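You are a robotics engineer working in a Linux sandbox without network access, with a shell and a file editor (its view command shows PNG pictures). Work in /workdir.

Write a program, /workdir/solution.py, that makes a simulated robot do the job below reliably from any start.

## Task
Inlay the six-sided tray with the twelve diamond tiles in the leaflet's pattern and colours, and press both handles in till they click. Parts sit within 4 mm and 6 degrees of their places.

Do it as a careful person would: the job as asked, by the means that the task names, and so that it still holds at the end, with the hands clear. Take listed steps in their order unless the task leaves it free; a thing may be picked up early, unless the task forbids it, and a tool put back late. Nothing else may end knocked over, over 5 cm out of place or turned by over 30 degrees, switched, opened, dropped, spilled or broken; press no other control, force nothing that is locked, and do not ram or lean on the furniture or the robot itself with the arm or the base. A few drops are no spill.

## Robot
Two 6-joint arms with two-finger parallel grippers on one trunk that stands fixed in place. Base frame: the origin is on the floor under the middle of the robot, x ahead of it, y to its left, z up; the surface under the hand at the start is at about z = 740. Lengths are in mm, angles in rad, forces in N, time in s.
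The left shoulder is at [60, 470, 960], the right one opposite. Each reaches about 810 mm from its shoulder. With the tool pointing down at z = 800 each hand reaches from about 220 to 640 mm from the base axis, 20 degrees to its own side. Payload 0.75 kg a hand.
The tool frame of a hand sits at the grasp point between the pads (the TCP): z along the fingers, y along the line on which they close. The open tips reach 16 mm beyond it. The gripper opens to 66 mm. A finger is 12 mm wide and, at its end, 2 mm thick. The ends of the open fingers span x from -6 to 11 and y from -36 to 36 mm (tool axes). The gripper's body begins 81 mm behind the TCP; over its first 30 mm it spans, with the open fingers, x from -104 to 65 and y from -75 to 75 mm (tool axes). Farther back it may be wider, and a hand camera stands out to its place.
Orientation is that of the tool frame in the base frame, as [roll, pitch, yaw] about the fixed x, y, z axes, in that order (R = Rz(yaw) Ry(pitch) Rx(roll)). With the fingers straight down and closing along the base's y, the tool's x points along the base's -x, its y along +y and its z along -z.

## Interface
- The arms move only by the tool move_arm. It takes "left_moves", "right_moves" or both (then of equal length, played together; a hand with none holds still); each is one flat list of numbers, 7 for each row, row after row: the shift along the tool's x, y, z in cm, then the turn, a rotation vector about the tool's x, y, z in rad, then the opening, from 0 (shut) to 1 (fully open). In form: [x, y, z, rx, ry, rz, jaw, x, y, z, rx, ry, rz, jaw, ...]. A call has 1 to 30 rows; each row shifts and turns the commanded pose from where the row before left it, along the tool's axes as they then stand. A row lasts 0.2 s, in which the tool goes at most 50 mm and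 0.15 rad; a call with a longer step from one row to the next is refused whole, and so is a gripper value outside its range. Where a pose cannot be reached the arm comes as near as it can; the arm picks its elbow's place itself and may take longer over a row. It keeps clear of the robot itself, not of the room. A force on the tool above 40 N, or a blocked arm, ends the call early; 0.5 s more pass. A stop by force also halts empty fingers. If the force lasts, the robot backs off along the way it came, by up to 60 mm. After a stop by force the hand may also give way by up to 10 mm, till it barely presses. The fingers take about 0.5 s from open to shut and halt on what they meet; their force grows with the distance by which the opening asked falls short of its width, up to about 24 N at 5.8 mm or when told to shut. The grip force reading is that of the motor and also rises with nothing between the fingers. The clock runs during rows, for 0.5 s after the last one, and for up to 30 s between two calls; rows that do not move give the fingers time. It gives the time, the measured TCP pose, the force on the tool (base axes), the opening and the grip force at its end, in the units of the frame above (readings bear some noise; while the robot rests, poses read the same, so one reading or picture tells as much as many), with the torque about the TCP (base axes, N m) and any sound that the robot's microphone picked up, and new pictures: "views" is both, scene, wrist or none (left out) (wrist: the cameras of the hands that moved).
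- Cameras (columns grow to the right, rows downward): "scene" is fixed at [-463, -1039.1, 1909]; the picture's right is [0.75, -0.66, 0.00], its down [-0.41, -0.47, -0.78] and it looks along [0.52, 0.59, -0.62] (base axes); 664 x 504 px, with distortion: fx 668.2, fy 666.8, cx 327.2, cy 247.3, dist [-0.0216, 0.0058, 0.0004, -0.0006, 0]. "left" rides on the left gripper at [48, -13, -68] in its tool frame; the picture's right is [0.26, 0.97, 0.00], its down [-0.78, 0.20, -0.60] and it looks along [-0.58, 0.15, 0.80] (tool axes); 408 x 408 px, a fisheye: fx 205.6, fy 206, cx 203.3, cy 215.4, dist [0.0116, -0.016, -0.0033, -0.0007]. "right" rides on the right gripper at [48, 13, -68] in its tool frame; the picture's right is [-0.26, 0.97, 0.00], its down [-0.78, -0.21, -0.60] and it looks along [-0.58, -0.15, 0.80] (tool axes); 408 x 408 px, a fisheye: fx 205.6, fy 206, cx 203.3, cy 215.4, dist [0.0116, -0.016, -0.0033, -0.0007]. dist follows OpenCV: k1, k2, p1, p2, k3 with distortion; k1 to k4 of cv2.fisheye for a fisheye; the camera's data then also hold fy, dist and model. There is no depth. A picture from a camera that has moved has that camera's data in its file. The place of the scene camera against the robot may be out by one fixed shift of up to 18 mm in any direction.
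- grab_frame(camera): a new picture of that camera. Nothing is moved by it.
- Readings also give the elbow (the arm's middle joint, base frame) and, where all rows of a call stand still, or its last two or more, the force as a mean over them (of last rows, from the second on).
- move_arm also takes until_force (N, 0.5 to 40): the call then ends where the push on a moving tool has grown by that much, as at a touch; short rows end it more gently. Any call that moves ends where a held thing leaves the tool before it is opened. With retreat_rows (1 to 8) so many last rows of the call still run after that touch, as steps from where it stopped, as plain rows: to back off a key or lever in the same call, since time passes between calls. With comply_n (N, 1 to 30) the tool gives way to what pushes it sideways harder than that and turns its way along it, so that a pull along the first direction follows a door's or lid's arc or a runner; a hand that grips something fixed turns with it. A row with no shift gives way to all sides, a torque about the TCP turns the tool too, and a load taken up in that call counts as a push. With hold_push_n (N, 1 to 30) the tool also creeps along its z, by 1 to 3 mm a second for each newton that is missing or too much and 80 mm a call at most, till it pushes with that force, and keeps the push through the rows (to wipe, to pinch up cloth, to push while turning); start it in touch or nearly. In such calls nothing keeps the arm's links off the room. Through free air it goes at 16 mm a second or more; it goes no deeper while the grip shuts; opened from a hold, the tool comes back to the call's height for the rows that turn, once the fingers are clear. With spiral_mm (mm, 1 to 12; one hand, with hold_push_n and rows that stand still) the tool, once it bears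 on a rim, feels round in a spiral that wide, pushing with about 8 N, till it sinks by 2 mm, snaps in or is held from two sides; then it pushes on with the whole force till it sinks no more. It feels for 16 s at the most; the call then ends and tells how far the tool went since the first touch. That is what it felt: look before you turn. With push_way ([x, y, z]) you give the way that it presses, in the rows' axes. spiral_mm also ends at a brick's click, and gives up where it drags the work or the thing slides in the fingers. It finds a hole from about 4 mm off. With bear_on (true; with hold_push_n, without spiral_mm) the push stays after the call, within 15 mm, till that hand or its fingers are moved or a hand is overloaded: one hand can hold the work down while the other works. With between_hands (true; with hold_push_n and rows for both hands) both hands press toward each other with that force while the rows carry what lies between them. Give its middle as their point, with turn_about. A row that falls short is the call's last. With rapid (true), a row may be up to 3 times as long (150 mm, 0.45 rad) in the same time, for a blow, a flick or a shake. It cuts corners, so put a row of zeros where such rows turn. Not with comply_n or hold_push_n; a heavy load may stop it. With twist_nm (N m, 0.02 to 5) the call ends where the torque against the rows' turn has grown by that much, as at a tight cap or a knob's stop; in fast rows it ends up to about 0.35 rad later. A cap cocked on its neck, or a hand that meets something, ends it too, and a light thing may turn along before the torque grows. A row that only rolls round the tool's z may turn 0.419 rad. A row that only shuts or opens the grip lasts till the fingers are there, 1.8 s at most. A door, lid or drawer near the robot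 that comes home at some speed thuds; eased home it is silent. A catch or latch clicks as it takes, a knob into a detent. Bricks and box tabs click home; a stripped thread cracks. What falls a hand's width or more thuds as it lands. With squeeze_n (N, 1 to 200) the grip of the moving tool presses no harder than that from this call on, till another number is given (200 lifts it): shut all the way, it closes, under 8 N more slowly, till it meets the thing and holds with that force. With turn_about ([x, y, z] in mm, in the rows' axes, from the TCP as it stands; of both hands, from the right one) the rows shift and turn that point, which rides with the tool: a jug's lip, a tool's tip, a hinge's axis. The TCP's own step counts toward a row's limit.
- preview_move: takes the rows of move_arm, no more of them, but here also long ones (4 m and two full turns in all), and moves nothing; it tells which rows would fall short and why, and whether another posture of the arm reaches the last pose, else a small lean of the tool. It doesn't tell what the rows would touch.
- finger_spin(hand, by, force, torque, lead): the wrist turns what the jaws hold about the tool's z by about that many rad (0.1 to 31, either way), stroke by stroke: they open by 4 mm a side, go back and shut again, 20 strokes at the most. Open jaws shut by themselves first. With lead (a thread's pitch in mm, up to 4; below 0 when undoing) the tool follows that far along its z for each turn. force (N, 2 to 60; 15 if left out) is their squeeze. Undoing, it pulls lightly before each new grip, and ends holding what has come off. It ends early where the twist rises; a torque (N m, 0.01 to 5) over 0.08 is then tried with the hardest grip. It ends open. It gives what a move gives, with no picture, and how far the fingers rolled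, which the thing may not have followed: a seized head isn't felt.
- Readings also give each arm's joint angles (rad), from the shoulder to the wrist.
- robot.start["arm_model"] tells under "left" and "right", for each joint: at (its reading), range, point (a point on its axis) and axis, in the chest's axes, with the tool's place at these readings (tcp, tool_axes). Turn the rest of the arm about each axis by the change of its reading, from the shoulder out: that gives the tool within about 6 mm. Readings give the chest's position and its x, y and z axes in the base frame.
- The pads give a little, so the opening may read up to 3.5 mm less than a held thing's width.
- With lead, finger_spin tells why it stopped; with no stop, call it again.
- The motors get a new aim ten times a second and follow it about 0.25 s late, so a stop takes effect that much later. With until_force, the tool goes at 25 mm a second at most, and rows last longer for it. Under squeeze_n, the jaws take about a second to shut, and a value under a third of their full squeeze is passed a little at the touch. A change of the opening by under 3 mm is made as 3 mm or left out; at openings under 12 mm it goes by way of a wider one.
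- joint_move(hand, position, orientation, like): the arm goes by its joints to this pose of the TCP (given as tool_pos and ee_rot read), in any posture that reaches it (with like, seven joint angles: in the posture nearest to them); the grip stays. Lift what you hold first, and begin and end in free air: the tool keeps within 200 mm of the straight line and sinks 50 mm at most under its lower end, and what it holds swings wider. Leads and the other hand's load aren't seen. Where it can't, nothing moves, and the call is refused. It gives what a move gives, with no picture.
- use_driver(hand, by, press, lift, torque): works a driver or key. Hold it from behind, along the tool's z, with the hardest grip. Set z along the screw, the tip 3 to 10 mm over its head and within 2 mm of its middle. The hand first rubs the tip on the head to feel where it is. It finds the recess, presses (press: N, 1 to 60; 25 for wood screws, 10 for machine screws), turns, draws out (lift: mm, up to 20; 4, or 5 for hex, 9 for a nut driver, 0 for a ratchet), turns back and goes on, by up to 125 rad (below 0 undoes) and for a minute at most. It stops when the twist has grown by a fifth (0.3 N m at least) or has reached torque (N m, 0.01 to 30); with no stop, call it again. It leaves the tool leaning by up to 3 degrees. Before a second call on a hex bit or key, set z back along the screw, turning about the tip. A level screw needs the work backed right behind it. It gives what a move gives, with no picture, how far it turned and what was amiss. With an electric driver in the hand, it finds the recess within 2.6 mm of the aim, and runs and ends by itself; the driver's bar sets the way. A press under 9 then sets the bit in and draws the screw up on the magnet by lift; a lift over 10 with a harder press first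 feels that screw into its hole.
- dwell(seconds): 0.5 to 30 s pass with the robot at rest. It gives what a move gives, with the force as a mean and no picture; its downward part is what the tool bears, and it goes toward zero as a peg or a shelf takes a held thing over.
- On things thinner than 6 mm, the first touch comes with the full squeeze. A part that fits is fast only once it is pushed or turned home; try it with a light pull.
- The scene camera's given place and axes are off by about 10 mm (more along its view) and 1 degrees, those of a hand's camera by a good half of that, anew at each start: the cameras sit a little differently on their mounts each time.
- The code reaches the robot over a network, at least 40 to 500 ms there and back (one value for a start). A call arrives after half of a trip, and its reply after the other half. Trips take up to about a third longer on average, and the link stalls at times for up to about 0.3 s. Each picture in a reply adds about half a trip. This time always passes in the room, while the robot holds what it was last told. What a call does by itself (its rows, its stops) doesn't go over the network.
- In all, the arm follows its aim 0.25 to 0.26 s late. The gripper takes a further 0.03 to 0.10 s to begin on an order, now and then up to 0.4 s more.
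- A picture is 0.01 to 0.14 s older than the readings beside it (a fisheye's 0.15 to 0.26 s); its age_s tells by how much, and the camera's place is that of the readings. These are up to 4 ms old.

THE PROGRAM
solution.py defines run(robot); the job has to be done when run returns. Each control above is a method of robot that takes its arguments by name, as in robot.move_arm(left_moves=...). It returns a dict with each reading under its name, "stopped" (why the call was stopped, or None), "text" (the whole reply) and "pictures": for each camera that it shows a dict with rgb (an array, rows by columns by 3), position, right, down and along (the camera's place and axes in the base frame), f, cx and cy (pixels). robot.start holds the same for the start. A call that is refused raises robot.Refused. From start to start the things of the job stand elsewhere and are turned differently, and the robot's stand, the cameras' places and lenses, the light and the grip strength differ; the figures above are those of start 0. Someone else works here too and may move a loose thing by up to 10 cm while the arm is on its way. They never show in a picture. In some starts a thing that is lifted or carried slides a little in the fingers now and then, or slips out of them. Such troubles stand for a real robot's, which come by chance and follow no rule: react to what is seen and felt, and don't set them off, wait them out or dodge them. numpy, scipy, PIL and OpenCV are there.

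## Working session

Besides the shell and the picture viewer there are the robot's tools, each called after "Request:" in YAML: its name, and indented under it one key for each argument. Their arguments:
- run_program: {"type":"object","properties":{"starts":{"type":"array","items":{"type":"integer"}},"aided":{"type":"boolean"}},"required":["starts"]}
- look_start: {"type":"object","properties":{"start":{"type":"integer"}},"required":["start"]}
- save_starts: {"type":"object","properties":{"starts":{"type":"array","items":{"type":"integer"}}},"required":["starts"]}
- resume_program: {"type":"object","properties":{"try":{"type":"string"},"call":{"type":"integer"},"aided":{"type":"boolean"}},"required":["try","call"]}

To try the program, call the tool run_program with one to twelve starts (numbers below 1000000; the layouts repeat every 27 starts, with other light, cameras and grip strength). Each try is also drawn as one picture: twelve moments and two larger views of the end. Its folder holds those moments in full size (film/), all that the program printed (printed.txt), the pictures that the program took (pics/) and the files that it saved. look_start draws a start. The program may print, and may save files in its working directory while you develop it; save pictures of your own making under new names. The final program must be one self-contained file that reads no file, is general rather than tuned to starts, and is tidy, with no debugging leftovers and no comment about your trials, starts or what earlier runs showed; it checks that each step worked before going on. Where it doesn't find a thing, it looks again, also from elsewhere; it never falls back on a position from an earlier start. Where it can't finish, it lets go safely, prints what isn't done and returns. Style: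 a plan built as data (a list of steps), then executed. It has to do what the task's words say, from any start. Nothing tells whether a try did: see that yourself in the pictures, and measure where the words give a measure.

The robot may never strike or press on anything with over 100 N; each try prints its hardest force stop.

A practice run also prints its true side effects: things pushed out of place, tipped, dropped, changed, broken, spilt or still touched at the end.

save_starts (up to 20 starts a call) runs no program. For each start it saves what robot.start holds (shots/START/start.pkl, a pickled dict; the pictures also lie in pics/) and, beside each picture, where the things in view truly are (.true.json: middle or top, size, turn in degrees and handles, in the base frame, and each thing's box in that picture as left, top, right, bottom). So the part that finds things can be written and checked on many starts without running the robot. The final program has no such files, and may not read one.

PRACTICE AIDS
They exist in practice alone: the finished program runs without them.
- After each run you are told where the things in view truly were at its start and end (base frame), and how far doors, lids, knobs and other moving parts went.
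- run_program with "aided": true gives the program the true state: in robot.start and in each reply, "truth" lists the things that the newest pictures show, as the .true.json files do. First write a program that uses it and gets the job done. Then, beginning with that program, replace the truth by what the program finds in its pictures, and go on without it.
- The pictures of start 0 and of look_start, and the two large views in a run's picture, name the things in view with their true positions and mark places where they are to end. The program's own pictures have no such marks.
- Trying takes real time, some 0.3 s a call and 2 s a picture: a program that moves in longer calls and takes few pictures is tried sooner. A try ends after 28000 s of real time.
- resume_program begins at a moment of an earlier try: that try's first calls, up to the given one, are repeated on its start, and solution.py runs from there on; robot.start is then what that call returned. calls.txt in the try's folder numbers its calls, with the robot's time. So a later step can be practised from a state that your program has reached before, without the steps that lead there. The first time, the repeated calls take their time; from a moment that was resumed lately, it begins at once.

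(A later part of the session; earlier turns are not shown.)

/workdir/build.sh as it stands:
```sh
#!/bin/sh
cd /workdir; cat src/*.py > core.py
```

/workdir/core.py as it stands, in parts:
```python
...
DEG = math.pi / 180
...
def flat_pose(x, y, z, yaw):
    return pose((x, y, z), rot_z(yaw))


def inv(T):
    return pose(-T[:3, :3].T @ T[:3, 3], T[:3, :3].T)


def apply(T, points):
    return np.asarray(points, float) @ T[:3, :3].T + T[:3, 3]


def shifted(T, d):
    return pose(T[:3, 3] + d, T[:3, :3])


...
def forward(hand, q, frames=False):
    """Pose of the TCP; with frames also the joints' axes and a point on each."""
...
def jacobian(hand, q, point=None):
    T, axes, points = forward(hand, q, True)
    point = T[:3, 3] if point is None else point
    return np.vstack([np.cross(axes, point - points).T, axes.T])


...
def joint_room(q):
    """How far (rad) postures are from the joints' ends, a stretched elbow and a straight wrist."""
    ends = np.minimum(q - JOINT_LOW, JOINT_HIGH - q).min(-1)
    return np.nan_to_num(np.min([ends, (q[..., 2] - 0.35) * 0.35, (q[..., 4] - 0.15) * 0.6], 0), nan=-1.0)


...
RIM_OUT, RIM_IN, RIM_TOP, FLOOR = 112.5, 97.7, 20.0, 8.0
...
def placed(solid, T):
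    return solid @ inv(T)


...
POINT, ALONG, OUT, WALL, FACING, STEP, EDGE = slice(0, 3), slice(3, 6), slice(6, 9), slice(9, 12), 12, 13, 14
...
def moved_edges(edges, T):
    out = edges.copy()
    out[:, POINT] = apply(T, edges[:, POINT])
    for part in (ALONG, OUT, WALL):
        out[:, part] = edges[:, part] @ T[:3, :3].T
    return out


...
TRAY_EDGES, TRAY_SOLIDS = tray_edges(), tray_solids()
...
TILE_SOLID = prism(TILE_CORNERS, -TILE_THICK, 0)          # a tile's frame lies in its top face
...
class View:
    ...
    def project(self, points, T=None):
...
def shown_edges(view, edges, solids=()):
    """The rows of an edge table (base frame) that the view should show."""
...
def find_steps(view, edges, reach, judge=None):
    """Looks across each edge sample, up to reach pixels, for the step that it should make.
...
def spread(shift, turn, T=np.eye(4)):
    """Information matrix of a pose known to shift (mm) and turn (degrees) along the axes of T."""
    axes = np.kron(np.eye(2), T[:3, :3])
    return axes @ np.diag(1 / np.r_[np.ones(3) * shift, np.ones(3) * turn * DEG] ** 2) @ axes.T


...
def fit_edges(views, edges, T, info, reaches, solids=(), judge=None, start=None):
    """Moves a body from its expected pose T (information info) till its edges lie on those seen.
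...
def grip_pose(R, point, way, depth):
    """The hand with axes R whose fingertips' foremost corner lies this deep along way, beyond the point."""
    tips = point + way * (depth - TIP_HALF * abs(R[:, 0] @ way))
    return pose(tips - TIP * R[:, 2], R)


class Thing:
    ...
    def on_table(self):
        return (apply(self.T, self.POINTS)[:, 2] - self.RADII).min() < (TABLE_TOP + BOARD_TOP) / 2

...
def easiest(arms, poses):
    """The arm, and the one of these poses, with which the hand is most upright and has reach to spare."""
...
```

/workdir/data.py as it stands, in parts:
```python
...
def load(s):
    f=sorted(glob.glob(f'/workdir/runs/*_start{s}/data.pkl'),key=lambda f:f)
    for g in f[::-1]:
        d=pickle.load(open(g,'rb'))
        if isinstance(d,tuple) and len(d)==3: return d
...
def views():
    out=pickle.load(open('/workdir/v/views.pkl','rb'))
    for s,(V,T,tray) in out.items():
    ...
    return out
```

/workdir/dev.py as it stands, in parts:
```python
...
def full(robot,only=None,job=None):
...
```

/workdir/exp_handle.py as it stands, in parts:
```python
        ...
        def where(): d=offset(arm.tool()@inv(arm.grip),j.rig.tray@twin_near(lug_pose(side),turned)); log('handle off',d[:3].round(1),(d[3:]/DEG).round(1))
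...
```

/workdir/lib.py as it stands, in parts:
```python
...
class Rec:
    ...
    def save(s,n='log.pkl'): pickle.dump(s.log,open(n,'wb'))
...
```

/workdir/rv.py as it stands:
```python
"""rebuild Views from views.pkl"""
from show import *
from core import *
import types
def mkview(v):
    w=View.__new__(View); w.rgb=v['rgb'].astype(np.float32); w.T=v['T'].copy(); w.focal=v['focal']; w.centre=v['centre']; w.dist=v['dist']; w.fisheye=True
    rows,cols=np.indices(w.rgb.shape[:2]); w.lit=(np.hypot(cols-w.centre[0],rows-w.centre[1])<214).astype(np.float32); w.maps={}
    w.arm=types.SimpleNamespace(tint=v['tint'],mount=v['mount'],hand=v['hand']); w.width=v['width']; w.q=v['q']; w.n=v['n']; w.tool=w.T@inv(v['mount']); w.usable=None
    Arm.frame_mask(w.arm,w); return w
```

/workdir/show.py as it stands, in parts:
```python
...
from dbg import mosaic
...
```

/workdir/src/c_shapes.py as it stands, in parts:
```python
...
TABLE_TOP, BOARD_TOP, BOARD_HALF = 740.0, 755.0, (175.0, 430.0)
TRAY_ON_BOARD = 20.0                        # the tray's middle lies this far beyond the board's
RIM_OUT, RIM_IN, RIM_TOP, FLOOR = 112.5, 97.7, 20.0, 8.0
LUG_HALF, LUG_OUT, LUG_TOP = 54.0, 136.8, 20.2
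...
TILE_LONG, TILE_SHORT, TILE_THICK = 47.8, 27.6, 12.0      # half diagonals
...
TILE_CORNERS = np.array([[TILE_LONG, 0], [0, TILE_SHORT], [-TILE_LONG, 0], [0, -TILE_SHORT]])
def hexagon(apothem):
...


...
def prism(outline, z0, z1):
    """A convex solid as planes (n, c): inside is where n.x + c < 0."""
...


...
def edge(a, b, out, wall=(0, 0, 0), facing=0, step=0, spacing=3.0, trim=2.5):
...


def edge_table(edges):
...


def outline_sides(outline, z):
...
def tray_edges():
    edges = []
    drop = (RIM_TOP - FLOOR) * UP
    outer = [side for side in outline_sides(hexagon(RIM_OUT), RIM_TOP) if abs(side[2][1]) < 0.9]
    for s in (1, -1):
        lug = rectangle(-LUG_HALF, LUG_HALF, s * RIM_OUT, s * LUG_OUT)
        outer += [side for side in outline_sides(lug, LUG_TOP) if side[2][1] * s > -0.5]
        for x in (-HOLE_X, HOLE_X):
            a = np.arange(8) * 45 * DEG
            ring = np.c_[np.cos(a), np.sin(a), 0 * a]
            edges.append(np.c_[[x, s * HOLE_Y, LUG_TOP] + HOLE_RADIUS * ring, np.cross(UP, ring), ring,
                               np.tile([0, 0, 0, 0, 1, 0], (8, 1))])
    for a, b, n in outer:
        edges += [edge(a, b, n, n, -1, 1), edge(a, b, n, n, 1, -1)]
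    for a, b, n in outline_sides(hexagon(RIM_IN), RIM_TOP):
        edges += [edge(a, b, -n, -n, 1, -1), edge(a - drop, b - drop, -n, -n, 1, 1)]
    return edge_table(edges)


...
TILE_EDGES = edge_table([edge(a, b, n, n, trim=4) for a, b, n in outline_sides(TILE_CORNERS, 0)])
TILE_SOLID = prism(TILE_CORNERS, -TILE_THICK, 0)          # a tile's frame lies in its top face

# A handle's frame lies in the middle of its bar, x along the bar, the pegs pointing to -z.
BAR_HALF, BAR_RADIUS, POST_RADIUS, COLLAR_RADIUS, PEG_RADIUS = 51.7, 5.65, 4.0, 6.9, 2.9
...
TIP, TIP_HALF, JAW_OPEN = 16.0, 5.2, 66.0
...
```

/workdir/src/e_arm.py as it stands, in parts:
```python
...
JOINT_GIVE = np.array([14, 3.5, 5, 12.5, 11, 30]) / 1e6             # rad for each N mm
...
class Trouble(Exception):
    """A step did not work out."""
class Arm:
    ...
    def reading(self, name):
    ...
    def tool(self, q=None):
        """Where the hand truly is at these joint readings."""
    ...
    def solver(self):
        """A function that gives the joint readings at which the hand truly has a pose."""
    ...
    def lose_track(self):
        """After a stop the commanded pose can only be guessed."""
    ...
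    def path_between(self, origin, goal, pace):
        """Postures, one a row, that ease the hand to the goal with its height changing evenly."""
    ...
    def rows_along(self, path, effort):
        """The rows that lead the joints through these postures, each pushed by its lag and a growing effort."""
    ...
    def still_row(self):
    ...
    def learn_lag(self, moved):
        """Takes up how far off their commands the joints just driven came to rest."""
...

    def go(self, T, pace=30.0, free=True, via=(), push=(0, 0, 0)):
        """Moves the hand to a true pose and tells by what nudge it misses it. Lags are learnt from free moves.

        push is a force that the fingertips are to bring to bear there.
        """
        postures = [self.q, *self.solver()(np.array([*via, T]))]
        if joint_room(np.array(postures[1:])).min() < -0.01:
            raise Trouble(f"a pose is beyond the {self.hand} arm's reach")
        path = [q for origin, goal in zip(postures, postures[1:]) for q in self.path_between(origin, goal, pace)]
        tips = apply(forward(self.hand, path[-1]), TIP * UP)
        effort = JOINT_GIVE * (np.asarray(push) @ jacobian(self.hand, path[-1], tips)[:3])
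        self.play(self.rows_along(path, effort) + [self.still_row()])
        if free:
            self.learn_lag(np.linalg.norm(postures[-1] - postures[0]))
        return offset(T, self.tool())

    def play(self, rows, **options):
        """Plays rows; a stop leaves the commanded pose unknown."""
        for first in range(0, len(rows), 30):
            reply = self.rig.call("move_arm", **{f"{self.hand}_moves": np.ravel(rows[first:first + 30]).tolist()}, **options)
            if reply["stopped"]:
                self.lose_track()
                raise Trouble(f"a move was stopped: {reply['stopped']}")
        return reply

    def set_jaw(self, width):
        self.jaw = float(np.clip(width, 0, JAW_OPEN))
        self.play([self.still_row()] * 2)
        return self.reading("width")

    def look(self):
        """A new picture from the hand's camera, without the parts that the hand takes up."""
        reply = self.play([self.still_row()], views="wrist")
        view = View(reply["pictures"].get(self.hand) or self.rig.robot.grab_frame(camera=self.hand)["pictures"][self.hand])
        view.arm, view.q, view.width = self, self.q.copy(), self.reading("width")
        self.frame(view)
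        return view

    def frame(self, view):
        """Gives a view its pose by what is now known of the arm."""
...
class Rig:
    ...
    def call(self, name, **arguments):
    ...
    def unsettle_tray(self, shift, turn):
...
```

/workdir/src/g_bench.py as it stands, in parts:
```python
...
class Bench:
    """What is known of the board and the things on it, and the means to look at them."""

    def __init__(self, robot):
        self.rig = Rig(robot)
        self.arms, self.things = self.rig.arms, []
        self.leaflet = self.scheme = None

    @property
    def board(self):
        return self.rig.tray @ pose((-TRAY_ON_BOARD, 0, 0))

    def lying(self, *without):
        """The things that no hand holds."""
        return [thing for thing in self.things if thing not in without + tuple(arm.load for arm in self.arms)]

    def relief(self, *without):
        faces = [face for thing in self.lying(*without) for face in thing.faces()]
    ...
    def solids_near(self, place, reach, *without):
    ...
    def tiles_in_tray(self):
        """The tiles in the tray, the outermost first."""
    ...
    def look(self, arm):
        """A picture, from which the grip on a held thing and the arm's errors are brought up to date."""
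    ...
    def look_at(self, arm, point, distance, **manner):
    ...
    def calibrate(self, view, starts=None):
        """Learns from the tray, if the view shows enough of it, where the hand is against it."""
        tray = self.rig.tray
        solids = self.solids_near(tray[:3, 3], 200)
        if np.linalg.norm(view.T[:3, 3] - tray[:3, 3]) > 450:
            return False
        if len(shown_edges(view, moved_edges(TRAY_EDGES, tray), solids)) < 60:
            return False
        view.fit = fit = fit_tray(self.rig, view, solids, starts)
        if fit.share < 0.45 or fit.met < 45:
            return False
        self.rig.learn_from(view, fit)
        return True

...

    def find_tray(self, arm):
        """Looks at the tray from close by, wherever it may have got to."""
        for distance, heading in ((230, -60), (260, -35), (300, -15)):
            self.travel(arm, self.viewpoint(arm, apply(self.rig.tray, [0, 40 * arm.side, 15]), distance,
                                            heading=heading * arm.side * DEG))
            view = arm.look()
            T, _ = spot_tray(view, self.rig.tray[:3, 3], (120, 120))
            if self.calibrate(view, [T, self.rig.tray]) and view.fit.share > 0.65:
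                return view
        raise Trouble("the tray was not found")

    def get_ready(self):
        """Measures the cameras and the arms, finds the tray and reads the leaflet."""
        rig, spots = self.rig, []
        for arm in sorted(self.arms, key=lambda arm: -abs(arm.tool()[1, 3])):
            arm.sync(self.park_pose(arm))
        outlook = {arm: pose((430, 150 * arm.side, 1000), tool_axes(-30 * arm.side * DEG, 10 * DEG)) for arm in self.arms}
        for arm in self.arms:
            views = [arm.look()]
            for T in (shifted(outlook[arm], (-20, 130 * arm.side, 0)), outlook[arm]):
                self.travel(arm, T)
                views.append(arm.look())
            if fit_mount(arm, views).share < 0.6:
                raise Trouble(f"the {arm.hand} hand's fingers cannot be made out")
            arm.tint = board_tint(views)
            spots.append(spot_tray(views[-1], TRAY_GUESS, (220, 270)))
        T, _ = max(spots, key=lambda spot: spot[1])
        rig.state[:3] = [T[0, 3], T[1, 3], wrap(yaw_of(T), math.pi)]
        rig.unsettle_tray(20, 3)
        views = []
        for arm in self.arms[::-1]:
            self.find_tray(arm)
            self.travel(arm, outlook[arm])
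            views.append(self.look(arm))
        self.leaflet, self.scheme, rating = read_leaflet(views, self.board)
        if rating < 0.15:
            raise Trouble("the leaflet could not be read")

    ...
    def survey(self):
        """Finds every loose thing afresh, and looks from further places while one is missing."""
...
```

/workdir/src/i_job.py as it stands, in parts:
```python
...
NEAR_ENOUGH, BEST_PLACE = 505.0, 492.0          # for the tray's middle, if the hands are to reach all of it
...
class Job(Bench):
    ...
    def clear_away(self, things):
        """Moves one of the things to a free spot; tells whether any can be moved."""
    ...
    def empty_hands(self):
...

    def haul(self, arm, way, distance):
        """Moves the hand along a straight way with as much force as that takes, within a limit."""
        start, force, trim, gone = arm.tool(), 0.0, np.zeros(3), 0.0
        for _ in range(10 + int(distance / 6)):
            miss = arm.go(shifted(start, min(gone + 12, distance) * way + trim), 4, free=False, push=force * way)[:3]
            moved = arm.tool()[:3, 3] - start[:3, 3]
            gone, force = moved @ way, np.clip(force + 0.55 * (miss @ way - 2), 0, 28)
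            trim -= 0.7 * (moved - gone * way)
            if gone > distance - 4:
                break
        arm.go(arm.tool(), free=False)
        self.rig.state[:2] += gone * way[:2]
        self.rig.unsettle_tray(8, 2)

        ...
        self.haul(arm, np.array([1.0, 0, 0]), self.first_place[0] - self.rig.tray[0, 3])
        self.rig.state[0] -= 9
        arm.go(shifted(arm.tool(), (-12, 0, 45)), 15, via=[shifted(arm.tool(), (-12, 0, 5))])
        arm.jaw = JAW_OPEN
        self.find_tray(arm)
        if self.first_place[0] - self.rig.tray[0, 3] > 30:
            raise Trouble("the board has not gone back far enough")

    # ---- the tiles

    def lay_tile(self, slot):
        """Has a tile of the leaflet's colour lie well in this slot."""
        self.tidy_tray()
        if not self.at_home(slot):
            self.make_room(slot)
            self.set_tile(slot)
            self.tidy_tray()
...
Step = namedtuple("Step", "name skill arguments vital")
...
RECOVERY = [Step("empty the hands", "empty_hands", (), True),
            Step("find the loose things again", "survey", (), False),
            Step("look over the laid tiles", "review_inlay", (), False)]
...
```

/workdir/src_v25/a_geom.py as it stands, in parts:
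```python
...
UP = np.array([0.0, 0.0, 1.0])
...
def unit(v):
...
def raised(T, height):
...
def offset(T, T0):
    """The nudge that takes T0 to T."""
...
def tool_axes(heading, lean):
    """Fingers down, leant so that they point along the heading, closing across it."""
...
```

```bash
cd /workdir; grep -n "blocked" -B2 -A3 runs/026_start21/calls.txt | cut -c1-300 | head; cat > t19.py <<'E'
from rv import *
import pickle,sys,collections
V=pickle.load(open(f'runs/{sys.argv[1]}/views.pkl','rb'))
rows=[]
E=TRAY_EDGES
kind=np.where(np.abs(E[:,WALL]).sum(1)==0,0,np.where(np.abs(E[:,2]-FLOOR)<.1,4,np.where(np.linalg.norm(E[:,POINT][:,:2]+0*E[:,:2],axis=1)*0+((E[:,:2]*E[:,OUT][:,:2]).sum(1)<0)*(E[:,2]==RIM_TOP)>0,3,np.where(E[:,FACING]<0,1,2))))
names=['hole','outer hidden','outer facing','inner top','inner bottom']
kinds=dict(zip(E[:,EDGE],kind))
for v in V:
    d=[x for x in v['drawn'] if x[3]=='tray']
    if not d or not v['truth']: continue
    w=mkview(v); w.usable=np.unpackbits(v['usable'])[:408*408].reshape(408,408).astype(np.float32)
    T=v['truth']; T=T['things'] if isinstance(T,dict) else T
    tiles=[flat_pose(x['centre'][0],x['centre'][1],x['centre'][2]+6,x['yaw']*DEG) for x in T if 'tile' in x['name'] and abs(x['centre'][2]-769)<2]
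    tr=flat_pose(495,25,755,0)
    sol=lambda P:[placed(s,P) for s in TRAY_SOLIDS]+[placed(TILE_SOLID,P@inv(tr)@t) for t in tiles]
    f=max((fit_edges([w],TRAY_EDGES,tr,spread(4,1),(10,6,4,2.5,2),sol,start=shifted(tr,s)) for s in((0,0,0),(3,0,0),(-3,0,0),(0,3,0),(0,-3,0))),key=lambda f:f.met)
    if f.met<0.85*d[-1][1] or f.met<40: continue
    e=shown_edges(w,moved_edges(TRAY_EDGES,f.T),sol(f.T)); uv,n,wt=find_steps(w,e,2); miss=((uv-w.project(e[:,POINT]))*n).sum(1)
    good=(wt>.2)&(np.abs(miss)<.9); ray=w.T[:3,3]-e[:,POINT]; dist=np.linalg.norm(ray,axis=1)
    P=apply(tr@inv(f.T),e[:,POINT]); near=np.zeros(len(e),bool)
    for t in tiles: near|=((np.c_[P[:,:2],np.full(len(P),770),np.ones(len(P))]@placed(TILE_SOLID,t).T)[:,:4].max(1)<5)
    px=np.abs(((w.project(e[:,POINT]+e[:,OUT])-w.project(e[:,POINT]))*n).sum(1))
    rows.append(np.c_[[kinds[k] for k in e[:,EDGE]],good,dist,ray[:,2]/dist,near,px,miss,wt,miss/np.maximum(px,.1),np.full(len(e),v['n'])])
r=np.vstack(rows); np.save('v/edges.npy',r); print(len(rows),'views')
for k,nm in enumerate(names):
    for near in(0,1):
        a=r[(r[:,0]==k)&(r[:,4]==near)]
        if len(a)<20: continue
        print(f'{nm:13} near{near} n={len(a):5} good {a[:,1].mean():.2f} | by px/mm',' '.join(f"{lo}:{a[(a[:,5]>=lo)&(a[:,5]<hi),1].mean():.2f}/{np.median(a[(a[:,5]>=lo)&(a[:,5]<hi),6]):+.1f}({((a[:,5]>=lo)&(a[:,5]<hi)).sum()})" for lo,hi in((0,.25),(.25,.5),(.5,1),(1,2),(2,9)) if ((a[:,5]>=lo)&(a[:,5]<hi)).sum()>15))
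E
python t19.py 026_start20
```

```text
175 views
hole          near0 n= 3362 good 0.75 | by px/mm 0:0.39/+0.7(135) 0.25:0.76/-0.1(443) 0.5:0.79/-0.3(1758) 1:0.73/-0.0(985) 2:0.61/+0.3(41)
outer hidden  near0 n=21366 good 0.87 | by px/mm 0:0.85/-0.0(1354) 0.25:0.87/-0.0(5576) 0.5:0.88/-0.0(9979) 1:0.83/-0.0(4284) 2:0.68/-0.0(173)
outer facing  near0 n= 2255 good 0.96 | by px/mm 0:0.81/-0.1(16) 0.25:0.96/-0.0(55) 0.5:0.98/-0.0(1523) 1:0.96/-0.0(598) 2:0.62/+0.0(63)
inner top     near0 n= 1605 good 0.96 | by px/mm 0:0.83/+0.1(46) 0.25:0.93/+0.1(446) 0.5:0.98/-0.0(1021) 1:0.96/+0.0(89)
inner top     near1 n=11782 good 0.15 | by px/mm 0:0.04/-2.0(1205) 0.25:0.06/-2.0(2786) 0.5:0.17/-2.0(6251) 1:0.30/-1.6(1497) 2:0.70/-0.2(43)
inner bottom  near0 n= 1684 good 0.66 | by px/mm 0:0.85/-0.4(48) 0.25:0.66/-0.8(435) 0.5:0.64/-0.8(1119) 1:0.82/-0.5(78)
inner bottom  near1 n=   82 good 0.52 | by px/mm 0.25:0.50/-0.9(16) 0.5:0.47/-0.9(51)
```

```bash
cd /workdir; python - <<'E'
def sub(path,old,new,count=1):
    s=open(path).read(); assert s.count(old)>=1,(path,old); open(path,'w').write(s.replace(old,new) if count==0 else s.replace(old,new,count))
sub('src/c_shapes.py','''    drop = (RIM_TOP - FLOOR) * UP
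''','')
sub('src/c_shapes.py','''    for a, b, n in outline_sides(hexagon(RIM_IN), RIM_TOP):
        edges += [edge(a, b, -n, -n, 1, -1), edge(a - drop, b - drop, -n, -n, 1, 1)]
    return edge_table(edges)''','''    return edge_table(edges + [edge(a, b, -n, -n, 1, -1) for a, b, n in outline_sides(hexagon(RIM_IN), RIM_TOP)])''')
sub('src/c_shapes.py','''# a tile's frame lies in its top face
''','''# a tile's frame lies in its top face
TILE_HALO = prism(TILE_CORNERS * 1.25, -TILE_THICK, 2)    # within this the rim's inner edge cannot be told
''')
sub('src/g_bench.py','''        solids = self.solids_near(tray[:3, 3], 200)
''','''        solids = self.solids_near(tray[:3, 3], 200) + [placed(TILE_HALO, tile.T) for tile in self.tiles_in_tray()]
''')
sub('src/g_bench.py','solids)) < 60:','solids)) < 50:')
sub('src/g_bench.py','if fit.share < 0.45 or fit.met < 45:','if fit.share < 0.66 or fit.met < 40:')
sub('src/g_bench.py','''    def find_tray(self, arm):
        """Looks at the tray from close by, wherever it may have got to."""
''','''    def find_tray(self, arm):
        """Looks at the tray from close by, wherever it may have got to."""
        arm.jaw = JAW_OPEN
''')
sub('src/g_bench.py','view.fit.share > 0.65:','view.fit.share > 0.75:')
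sub('src/g_bench.py','''    def get_ready(self):''','''    def find_tray_again(self):
        self.rig.unsettle_tray(10, 2)
        self.find_tray(self.arms[0])

    def get_ready(self):''')
s=open('src/e_arm.py').read()
a=s.index('    def go(self'); b=s.index('    def set_jaw(self')
s=s[:a]+'''    def rows_for(self, T, pace, via=(), push=(0, 0, 0)):
        """The rows that take the hand to a true pose, where its fingertips are to bring the force push to bear."""
        postures = [self.q, *self.solver()(np.array([*via, T]))]
        if joint_room(np.array(postures[1:])).min() < -0.01:
            raise Trouble(f"a pose is beyond the {self.hand} arm's reach")
        path = [q for origin, goal in zip(postures, postures[1:]) for q in self.path_between(origin, goal, pace)]
        tips = apply(forward(self.hand, path[-1]), TIP * UP)
        return self.rows_along(path, JOINT_GIVE * (np.asarray(push) @ jacobian(self.hand, path[-1], tips)[:3]))

    def go(self, T, pace=30.0, free=True, via=(), push=(0, 0, 0)):
        """Moves the hand to a true pose and tells by what nudge it misses it. Lags are learnt from free moves."""
        origin = self.q
        self.rig.play({self: self.rows_for(T, pace, via, push)})
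        if free:
            self.learn_lag(np.linalg.norm(self.q - origin))
        return offset(T, self.tool())

'''+s[b:]
s=s.replace('''        self.play([self.still_row()] * 2)
''','''        self.rig.play({self: [self.still_row()]})
''')
s=s.replace('''reply = self.play([self.still_row()], views="wrist")''','''reply = self.rig.play({self: []}, views="wrist")''')
s=s.replace('''    @property
    def tray(self):''','''    def play(self, rows, **options):
        """Plays the rows of one arm or both, and a still one; a stop leaves the commanded poses unknown."""
        count = max(map(len, rows.values())) + 1
        rows = {arm: own + [arm.still_row()] * (count - len(own)) for arm, own in rows.items()}
        for first in range(0, count, 30):
            moves = {f"{arm.hand}_moves": np.ravel(own[first:first + 30]).tolist() for arm, own in rows.items()}
            if self.call("move_arm", **moves, **options)["stopped"]:
                for arm in self.arms:
                    arm.lose_track()
                raise Trouble(f"a move was stopped: {self.now['stopped']}")
        return self.now

    @property
    def tray(self):''')
open('src/e_arm.py','w').write(s)

s=open('src/i_job.py').read()
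a=s.index('    def haul(self'); b=s.index('    # ---- the tiles')
s=s[:a]+'''    def line_up(self, choices, opening):
        """Lets both hands down, each to the easiest of its choice of poses in the tray's frame."""
        goals = {}
        for arm in self.arms:
            goals[arm] = inv(self.rig.tray) @ easiest([arm], self.rig.tray @ np.array(choices(arm.side)))[1]
            self.look_at(arm, apply(self.rig.tray, [0, 130 * arm.side, RIM_TOP]), 170, heading=0.0, aside=-0.6 * arm.side)
        for arm, local in goals.items():
            arm.jaw = opening
            arm.go(raised(self.rig.tray @ local, 45), 25)
            self.look(arm)
            if arm.go(self.rig.tray @ local, 8, free=False, via=[raised(self.rig.tray @ local, 15)])[2] < -4.5:
                raise Trouble("a hand has come down on something")

    def haul(self, way, distance):
        """Moves both hands along a straight way with as much force as that takes, within a limit."""
        starts, forces, gone = [arm.tool() for arm in self.arms], np.zeros((2, 3)), np.zeros(2)
        for _ in range(8 + int(distance / 6)):
            goals = [shifted(start, min(gone.min() + 12, distance) * way) for start in starts]
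            self.rig.play({arm: arm.rows_for(goal, 4, push=force) for arm, goal, force in zip(self.arms, goals, forces)})
            misses = np.array([offset(goal, arm.tool())[:3] for arm, goal in zip(self.arms, goals)])
            forces += 0.3 * (misses - 2 * way) * [1, 1, 0]
            forces = unit(forces) * np.minimum(np.linalg.norm(forces, axis=1, keepdims=True), 16)
            step, gone = gone, np.array([offset(arm.tool(), start)[:3] @ way for arm, start in zip(self.arms, starts)])
            self.rig.state[:2] += (gone - step).mean() * way[:2]
            log('HAUL', gone.round(1), forces.round(0).tolist(), misses.round(1).tolist(), [arm.reading('wrist_force') for arm in self.arms])
            if gone.min() > distance - 4:
                break
        self.rig.play({arm: arm.rows_for(arm.tool(), 4) for arm in self.arms})

    def draw_board(self):
        """Draws the board nearer by the tray's lugs if the tray's far side is out of reach."""
        self.first_place = self.rig.tray[:3, 3] if self.first_place is None else self.first_place
        if self.rig.tray[0, 3] < NEAR_ENOUGH:
            return
        for _ in range(8):
            if not self.clear_away([thing for thing in self.things if thing.in_tray or thing.on_table()]):
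                break
        self.line_up(lambda side: [grip_pose(tool_axes(0, lean * DEG), np.array([-43, side * (RIM_IN + LUG_OUT) / 2, RIM_TOP]), -UP, 8)
                                   for lean in range(0, 36, 5)], 56)
        if max(abs(arm.set_jaw(0) - (LUG_OUT - RIM_IN)) for arm in self.arms) > 4.5:
            raise Trouble("the tray's lugs were missed")
        self.haul(np.array([-1.0, 0, 0]), self.rig.tray[0, 3] - BEST_PLACE)
        self.empty_hands()
        self.find_tray_again()
        self.survey()
        if self.rig.tray[0, 3] > NEAR_ENOUGH:
            raise Trouble("the board has not come near enough")

    def return_board(self):
        """Pushes the board back by its near edge."""
        if self.first_place is None or self.first_place[0] - self.rig.tray[0, 3] < 25:
            return
        near_edge = -TRAY_ON_BOARD - BOARD_HALF[0]
        self.line_up(lambda side: [grip_pose(tool_axes(0, 20 * DEG), np.array([near_edge - 14, side * y, 0]), -UP, 9)
                                   for y in (200, 250)], 0)
        self.haul(np.array([1.0, 0, 0]), self.first_place[0] - self.rig.tray[0, 3])
        for arm in self.arms:
            arm.go(shifted(arm.tool(), (-12, 0, 45)), 15, via=[shifted(arm.tool(), (-12, 0, 5))])
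        self.find_tray_again()
        if self.first_place[0] - self.rig.tray[0, 3] > 25:
            raise Trouble("the board has not gone back far enough")

'''+s[b:]
s=s.replace('''            Step("find the loose things again"''','''            Step("find the tray again", "find_tray_again", (), False),
            Step("find the loose things again"''')
open('src/i_job.py','w').write(s)
E
grep -n "def unit" -A3 src/a_geom.py; grep -n "lay_tile  -90" runs/026_start20/log.txt | head -3;  grep -n "fit_handle" runs/026_start20/log.txt | head -20; grep -c shove runs/026_start20/log.txt; grep "SINK\|ROOM\|FINAL\|shove" runs/026_start20/log.txt | cut -c1-110
```

```text
18:def unit(v):
19-    v = np.asarray(v, float)
20-    return v / (np.linalg.norm(v, axis=-1, keepdims=True) + 1e-12)
21-
374:727 > lay_tile  -90
433:884 > lay_tile  -90
490:1028 > lay_tile  -90
765:1550 CHECKPOINT fit_handleleft call 627
766:1550 > fit_handle  left
809:1629 ! fit_handle Trouble('the tray cannot be made out')
850:1741 > fit_handle  left
868:1790 ! fit_handle Trouble('the handle has turned too far in the fingers')
907:1907 > fit_handle  left
962:2063 CHECKPOINT fit_handleright call 808
963:2063 > fit_handle  right
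1002:2167 ! fit_handle Trouble('the handle does not stand on its lug')
1033:2245 > fit_handle  right
1037:2259 ! fit_handle Trouble('the handle does not stand on its lug')
1069:2340 > fit_handle  right
9
142 ROOM 2.4 [-1.  -1.8]
165 SINK 11.3 of 5.7 [-2.3  0.7] [ 0.6  0.4 -0. ]
178  > shove  blue(536.3,95.9,774.6 y-29.8 t0.1) 60
241 ROOM 2.4 [-1.   1.8]
260 SINK 7.2 of 4.3 [-1.6 -0.9] [0.8 0.4 0.2]
273  > shove  green(536.6,-47.2,775.1 y-149.9 t0.8) -60
316 ROOM 2.4 [2. 0.]
341 SINK 4.8 of 5.3 [-0.1  0.6] [-0.3 -0.1 -0.2]
376 ROOM 1.6 [-1.2  0. ]
399 SINK 4.7 of 5.0 [-0.2  0.6] [-0.2  0.5 -0.2]
428 ROOM 1.5 [ 1.5 -1. ]
443 SINK 5.8 of 3.6 [-1.5  0.1] [ 0.6  1.  -0.1]
485 ROOM 1.8 [1.  1.2]
499 SINK 4.1 of 3.5 [-0.3 -0. ] [-0.5  0.1  0.2]
528 ROOM 2.3 [-2.  -1.1]
550 SINK 8.7 of 8.2 [-0.2 -0. ] [-0.5  0.2  0.1]
560  > shove  green(541.2,47.8,776.9 y-149.3 t2.2) 30 [-0.0, 1.0, 0.0]
612 ROOM 1.5 [-2.   0.6]
629 SINK 9.4 of 10.6 [0.6 1. ] [-0.  -0.3  0.1]
640  > shove  green(456.7,95.3,775.3 y30.3 t0.6) 120 [-0.9, 0.5, 0.0]
696 ROOM 1.0 [-0.7 -1.3]
716 SINK 6.4 of 6.3 [0.5 0.6] [0.3 0.3 0.4]
727  > shove  blue(456.0,-47.8,774.7 y150.2 t0.8) -120 [-0.9, -0.5, 0.0]
781 ROOM 1.3 [-0.2  0.3]
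909 ROOM 1.1 [-0.7  0.3]
1053 ROOM 0.9 [-0.5  0. ]
1072 SINK 4.4 of 4.6 [0.8 0.1] [-0.  -0.9 -0.1]
1105 ROOM 0.9 [ 0.7 -1.1]
1232 ROOM 1.0 [ 1.  -1.4]
1331  > shove  green(454.3,95.4,775.3 y30.0 t1.4) 120 [0.0, 1.0, 0.0]
1349  > shove  cream(412.6,23.5,775.5 y-90.2 t0.4) 180 [-0.9, -0.5, 0.0]
1366  > shove  cream(498.0,71.7,775.5 y-90.4 t0.5) 90 [0.9, 0.5, 0.0]
1414 ROOM 0.6 [ 0.2 -0.9]
1436 SINK 5.4 of 3.3 [-1.1 -0.6] [0.1 0.3 0.2]
1447  > shove  blue(455.0,45.7,774.7 y-30.4 t0.7) 150 [0.0, 1.0, 0.0]
1497 ROOM 0.9 [-0.3  0.6]
1521 SINK 3.1 of -0.3 [-0.2 -0.8] [-1.2  0.4 -0.2]
2412 FINAL -120 blue out,side,z [ 1.4  0.9 -1.2] [ 0.6 -0.5 -0.2]
2412 FINAL 60 blue out,side,z [ 1.1 -0.5 -2.1] [0.1 1.2 0.3]
2412 FINAL 30 green out,side,z [ 1.2 -1.2 -1.4] [-0.7 -4.2  1.1]
2412 FINAL 120 green out,side,z [ 0.4 -1.2 -0.9] [-0.6 -0.2 -0.1]
2412 FINAL -60 green out,side,z [ 1.1  1.3 -2.4] [0.9 0.4 0.1]
2412 FINAL 0 cream out,side,z [ 1.  -0.  -0.1] [-0.1  0.3 -0.3]
2412 FINAL 180 cream out,side,z [-0.1 -0.4  0.8] [-0.1 -0.4 -0.3]
2412 FINAL 90 cream out,side,z [ 0.3 -1.7 -0.1] [-0.4  0.8 -0. ]
2412 FINAL -30 blue out,side,z [ 0.2  0.7 -0.3] [-1.5 -3.1 -0.7]
2412 FINAL -90 cream out,side,z [-0.2  1.7 -0.4] [ 0.4  0.5 -0.3]
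2412 FINAL 150 blue out,side,z [-0.6 -1.  -1.4] [ 0.8 -0.  -0.1]
2412 FINAL -150 green out,side,z [-2.6 -0.1  2.6] [ 1.9 -1.2 -0. ]
```

```bash
cd /workdir; ./build.sh; f=runs/026_start20/log.txt; (awk '$1>=142 && $1<=196' $f; awk '$1>=258 && $1<=292' $f;  awk '$1>=339 && $1<=355' $f; awk '$1>=397 && $1<=412' $f; awk '$1>=441 && $1<=456' $f ) | grep -v "< relay\|set_jaw\|fetch\|pick" | cut -c1-150
```

```text
142 ROOM 2.4 [-1.  -1.8]
156    grip view26 shift(tool) [-0.2 -0.6  0.6] turn [-0.6 -0.7  0. ] [(53, 57)] w 46.6
156    tray view26 134 186 [-0.2  0.   0.2] [ 0.01  0.19 -0.04]
158    go L (537.3,99.9,810.3 y120.1 t14.2) miss [0.2 0.  0.3] [0.  0.1 0.1] F [-5.3, 3.5, -0.8]
159    grip view27 shift(tool) [ 0. -0.  0.] turn [-0.3 -0.2 -0.1] [(55, 57)] w 46.6
159    tray view27 121 192 [-0.3  0.2  0.1] [-0.06 -0.02 -0.04]
161    go L (537.3,99.9,802.3 y120.0 t14.0) miss [-0.7 -1.1  0.1] [-0.2 -0.1  0. ] F [-4.3, 3.3, 0.6]
164    go L (537.3,99.9,791.2 y120.0 t14.0) miss [ 2.  -0.1  4.5] [-0.2 -0.2 -0.1] F [0.8, -0.3, 0.7]
165    grip view28 shift(tool) [ 0.2  0.  -0.4] turn [0.1 0.3 0. ] [(56, 57)] w 46.6
165    tray view28 120 172 [-0.2 -0.2  0.2] [-0.06 -0.02 -0.06]
165 SINK 11.3 of 5.7 [-2.3  0.7] [ 0.6  0.4 -0. ]
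167    go L (538.8,102.2,793.2 y120.0 t14.4) miss [ 3.3 -0.3  6.7] [-0.3 -0.7  0.1] F [3.7, -7.1, -3.0] push [0. 2. 0.]
170    go L (538.8,102.2,793.2 y120.0 t14.4) miss [ 1.  -0.2  3.4] [-0.2 -0.4 -0. ] F [-2.9, -1.2, -3.9] push [2. 1. 0.]
171    go L (537.8,102.4,789.9 y120.1 t14.0) miss [ 0.1 -0.2 -0.3] [-0. -0.  0.] F [-1.5, 0.8, -0.1]
178    tray view29 235 288 [ 0.4  0.8 -0.1] [ 0.08 -0.13 -0.16]
178    refind view29 blue(536.3,95.9,774.6 y-29.8 t0.1) True (72, 72) [-4.4 -2.3 -0.4] [-0.1 -0.1  0.3]
178  > shove  blue(536.3,95.9,774.6 y-29.8 t0.1) 60
181    tray view30 363 412 [ 0.7  0.1 -0.3] [0.04 0.02 0.11]
181    refind view30 blue(535.8,96.0,774.6 y-29.7 t0.4) True (67, 70) [-0.4  0.2  0. ] [-0.  -0.3  0.1]
187    go L (506.0,81.9,785.3 y120.3 t10.3) miss [-1.4  0.1 -1.6] [ 0.   0.  -0.1] F [0.4, -0.5, 0.5]
190    go L (514.6,86.9,785.3 y120.3 t10.3) miss [ 0.2  2.1 -2.2] [0.2 0.2 0.3] F [-4.2, 2.9, 1.9]
192    go L (514.6,86.9,785.3 y120.3 t10.3) miss [-1.4 -2.2 -0.8] [-0.1  0.  -0.2] F [-3.4, -0.4, 1.5] push [ 2.  1. -0.]
194    go L (513.4,87.5,786.1 y120.5 t10.2) miss [-1.9 -1.2  0.2] [ 0.   0.  -0.2] F [2.5, -1.4, -1.4]
259    go R (536.1,-52.6,791.3 y-120.0 t21.3) miss [ 1.7 -0.1  0.8] [ 0.2 -0.3 -0.1] F [-2.4, -1.1, 0.7]
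260    grip view39 shift(tool) [ 0.7 -0.  -0.4] turn [-0.8 -0.7 -0. ] [(55, 57)] w 46.6
260    tray view39 114 170 [-0.6  0.  -0.2] [0.05 0.09 0.07]
260 SINK 7.2 of 4.3 [-1.6 -0.9] [0.8 0.4 0.2]
263    go R (537.9,-54.3,793.0 y-120.0 t20.6) miss [ 1.1 -0.2  0.9] [-0.4 -0.4  0. ] F [-7.4, -1.2, -0.5] push [ 2. -1.  0.]
264    go R (537.9,-54.3,793.0 y-120.0 t20.6) miss [ 0.7 -0.2  0.5] [-0.1 -0.2 -0. ] F [-4.5, -0.3, -0.8] push [-0. -2.  0.]
266    go R (537.1,-54.1,792.5 y-120.1 t20.6) miss [-0.2 -0.1 -0.2] [0.  0.1 0.1] F [-1.2, -0.3, 0.2]
273    tray view40 201 270 [ 0.9 -0.9 -0.1] [-0.1  -0.13  0.13]
273    refind view40 green(536.6,-47.2,775.1 y-149.9 t0.8) True (72, 72) [-3.5  2.7  0.1] [-0.4 -0.7  0.3]
273  > shove  green(536.6,-47.2,775.1 y-149.9 t0.8) -60
276    tray view41 257 354 [-0.2 -0.2  0.2] [-0.07  0.14  0.08]
276    refind view41 green(536.2,-47.4,774.9 y-149.8 t0.6) True (72, 72) [-0.5 -0.2 -0.1] [0.7 0.1 0.1]
282    go R (504.8,-35.8,785.3 y-119.6 t20.5) miss [-0.2  0.2 -2.6] [-0.   0.3 -0.3] F [-0.2, -1.0, 1.1]
285    go R (513.1,-40.6,785.3 y-119.6 t20.5) miss [ 1.4 -0.2 -1.9] [-0.1  0.3 -0.5] F [-3.1, -3.2, 1.1]
287    go R (513.1,-40.6,785.3 y-119.6 t20.5) miss [-1.8  1.8 -2.6] [ 0.  -0.2  0.2] F [-8.4, -4.6, 3.1] push [ 2. -1.  0.]
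289    go R (512.2,-40.8,788.0 y-119.9 t20.4) miss [-2.3  1.2 -0.5] [0.  0.1 0.1] F [4.8, 3.4, -1.5]
339    go L (414.4,26.1,790.9 y119.6 t5.2) miss [-0.  -0.1 -1.5] [0.  0.2 0.1] F [1.0, -1.2, 1.5]
341    grip view47 shift(tool) [0.2 0.1 0.1] turn [ 0.2 -0.2  0.1] [(54, 58)] w 46.6
341    tray view47 159 235 [0.5 0.2 0. ] [ 0.04 -0.04  0.06]
341 SINK 4.8 of 5.3 [-0.1  0.6] [-0.3 -0.1 -0.2]
342    go L (411.4,25.8,792.8 y119.6 t5.0) miss [ 1.7 -0.1  1.5] [-0.1 -0.1 -0. ] F [5.0, -2.5, -1.9] push [-2. -1.  0.]
344    go L (411.4,25.8,792.8 y119.6 t5.0) miss [ 1.7 -0.2 -0.8] [-0.4 -0.3  0.3] F [-1.8, 1.9, -1.0] push [-2.  1.  0.]
346    go L (409.8,26.1,793.6 y119.4 t4.5) miss [-0.2  0.4 -0.1] [0.1 0.1 0.1] F [0.4, -1.0, -0.4]
352    tray view48 262 346 [-1.8 -0.2  0. ] [-0.05  0.2  -0.09]
352    refind view48 cream(413.6,24.1,774.9 y-91.0 t0.4) True (72, 72) [ 1.3 -0.2 -0.1] [ 0.2  0.3 -0.8]
352 > lay_tile  0
352  > set_tile  0
352    > clear_away  []
352    < clear_away  = False 
398    go L (576.1,32.6,790.3 y120.1 t35.2) miss [-0.7  0.5 -1.3] [-0.1  0.2  0.1] F [-1.0, 0.8, 1.4]
399    grip view53 shift(tool) [ 0.9  0.1 -1.1] turn [ 0.6  0.  -0.3] [(52, 55)] w 46.6
399 SINK 4.7 of 5.0 [-0.2  0.6] [-0.2  0.5 -0.2]
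401    go L (578.8,31.3,792.1 y119.8 t35.2) miss [ 0.9 -0.6  0.4] [-0.1 -0.4 -0.2] F [-5.9, 1.5, 0.8] push [2. 1. 0.]
402    go L (578.8,31.3,792.1 y119.8 t35.2) miss [-0.6  0.1 -0.6] [0.  0.3 0.2] F [-3.3, 2.9, 1.6] push [ 2. -1.  0.]
404    go L (579.4,31.2,792.7 y119.4 t35.4) miss [0.8 0.3 0.5] [ 0.1 -0.2  0. ] F [1.6, -1.4, -0.4]
410    tray view54 133 232 [ 0.6 -0.3 -0.2] [ 0.07 -0.02  0.12]
410    refind view54 cream(582.4,22.8,775.0 y-90.8 t0.7) True (72, 72) [-1.  -0.8 -0. ] [-0.6  0.4 -0.6]
410 > lay_tile  120
410  > set_tile  120
410    > clear_away  []
410    < clear_away  = False 
442    go L (456.3,95.9,790.4 y0.2 t0.9) miss [ 1.6 -0.2  0.8] [-0.4 -0.3 -0. ] F [-1.4, 0.3, 2.1]
443    grip view59 shift(tool) [-0.  -0.  -0.1] turn [ 0.2 -0.7  0.1] [(56, 58)] w 46.6
443    tray view59 99 124 [-0.2  0.3  0.1] [ 0.03  0.05 -0.  ]
443 SINK 5.8 of 3.6 [-1.5  0.1] [ 0.6  1.  -0.1]
446    go L (454.3,97.7,792.6 y0.3 t1.5) miss [ 1.  -0.2  0.7] [-0.2 -0.2 -0.3] F [6.2, -4.9, -1.4] push [-2.  1.  0.]
448    go L (454.3,97.7,792.6 y0.3 t1.5) miss [-0.1 -1.2  0.5] [-0.  -0.1  0.1] F [2.0, -4.8, -2.1] push [0. 2. 0.]
449    go L (454.4,98.9,792.1 y0.2 t1.4) miss [-0.2  0.1 -0.2] [ 0.1  0.1 -0. ] F [0.7, -0.8, -0.7]
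456    tray view60 216 284 [-1.4  1.2 -0.3] [0.13 0.14 0.03]
456    refind view60 green(456.9,94.9,775.3 y30.2 t0.6) True (72, 72) [ 1.2 -2.7  0.3] [0.3 0.5 0.4]
456 > lay_tile  -120
456  > set_tile  -120
456    > clear_away  []
456    < clear_away  = False 
```

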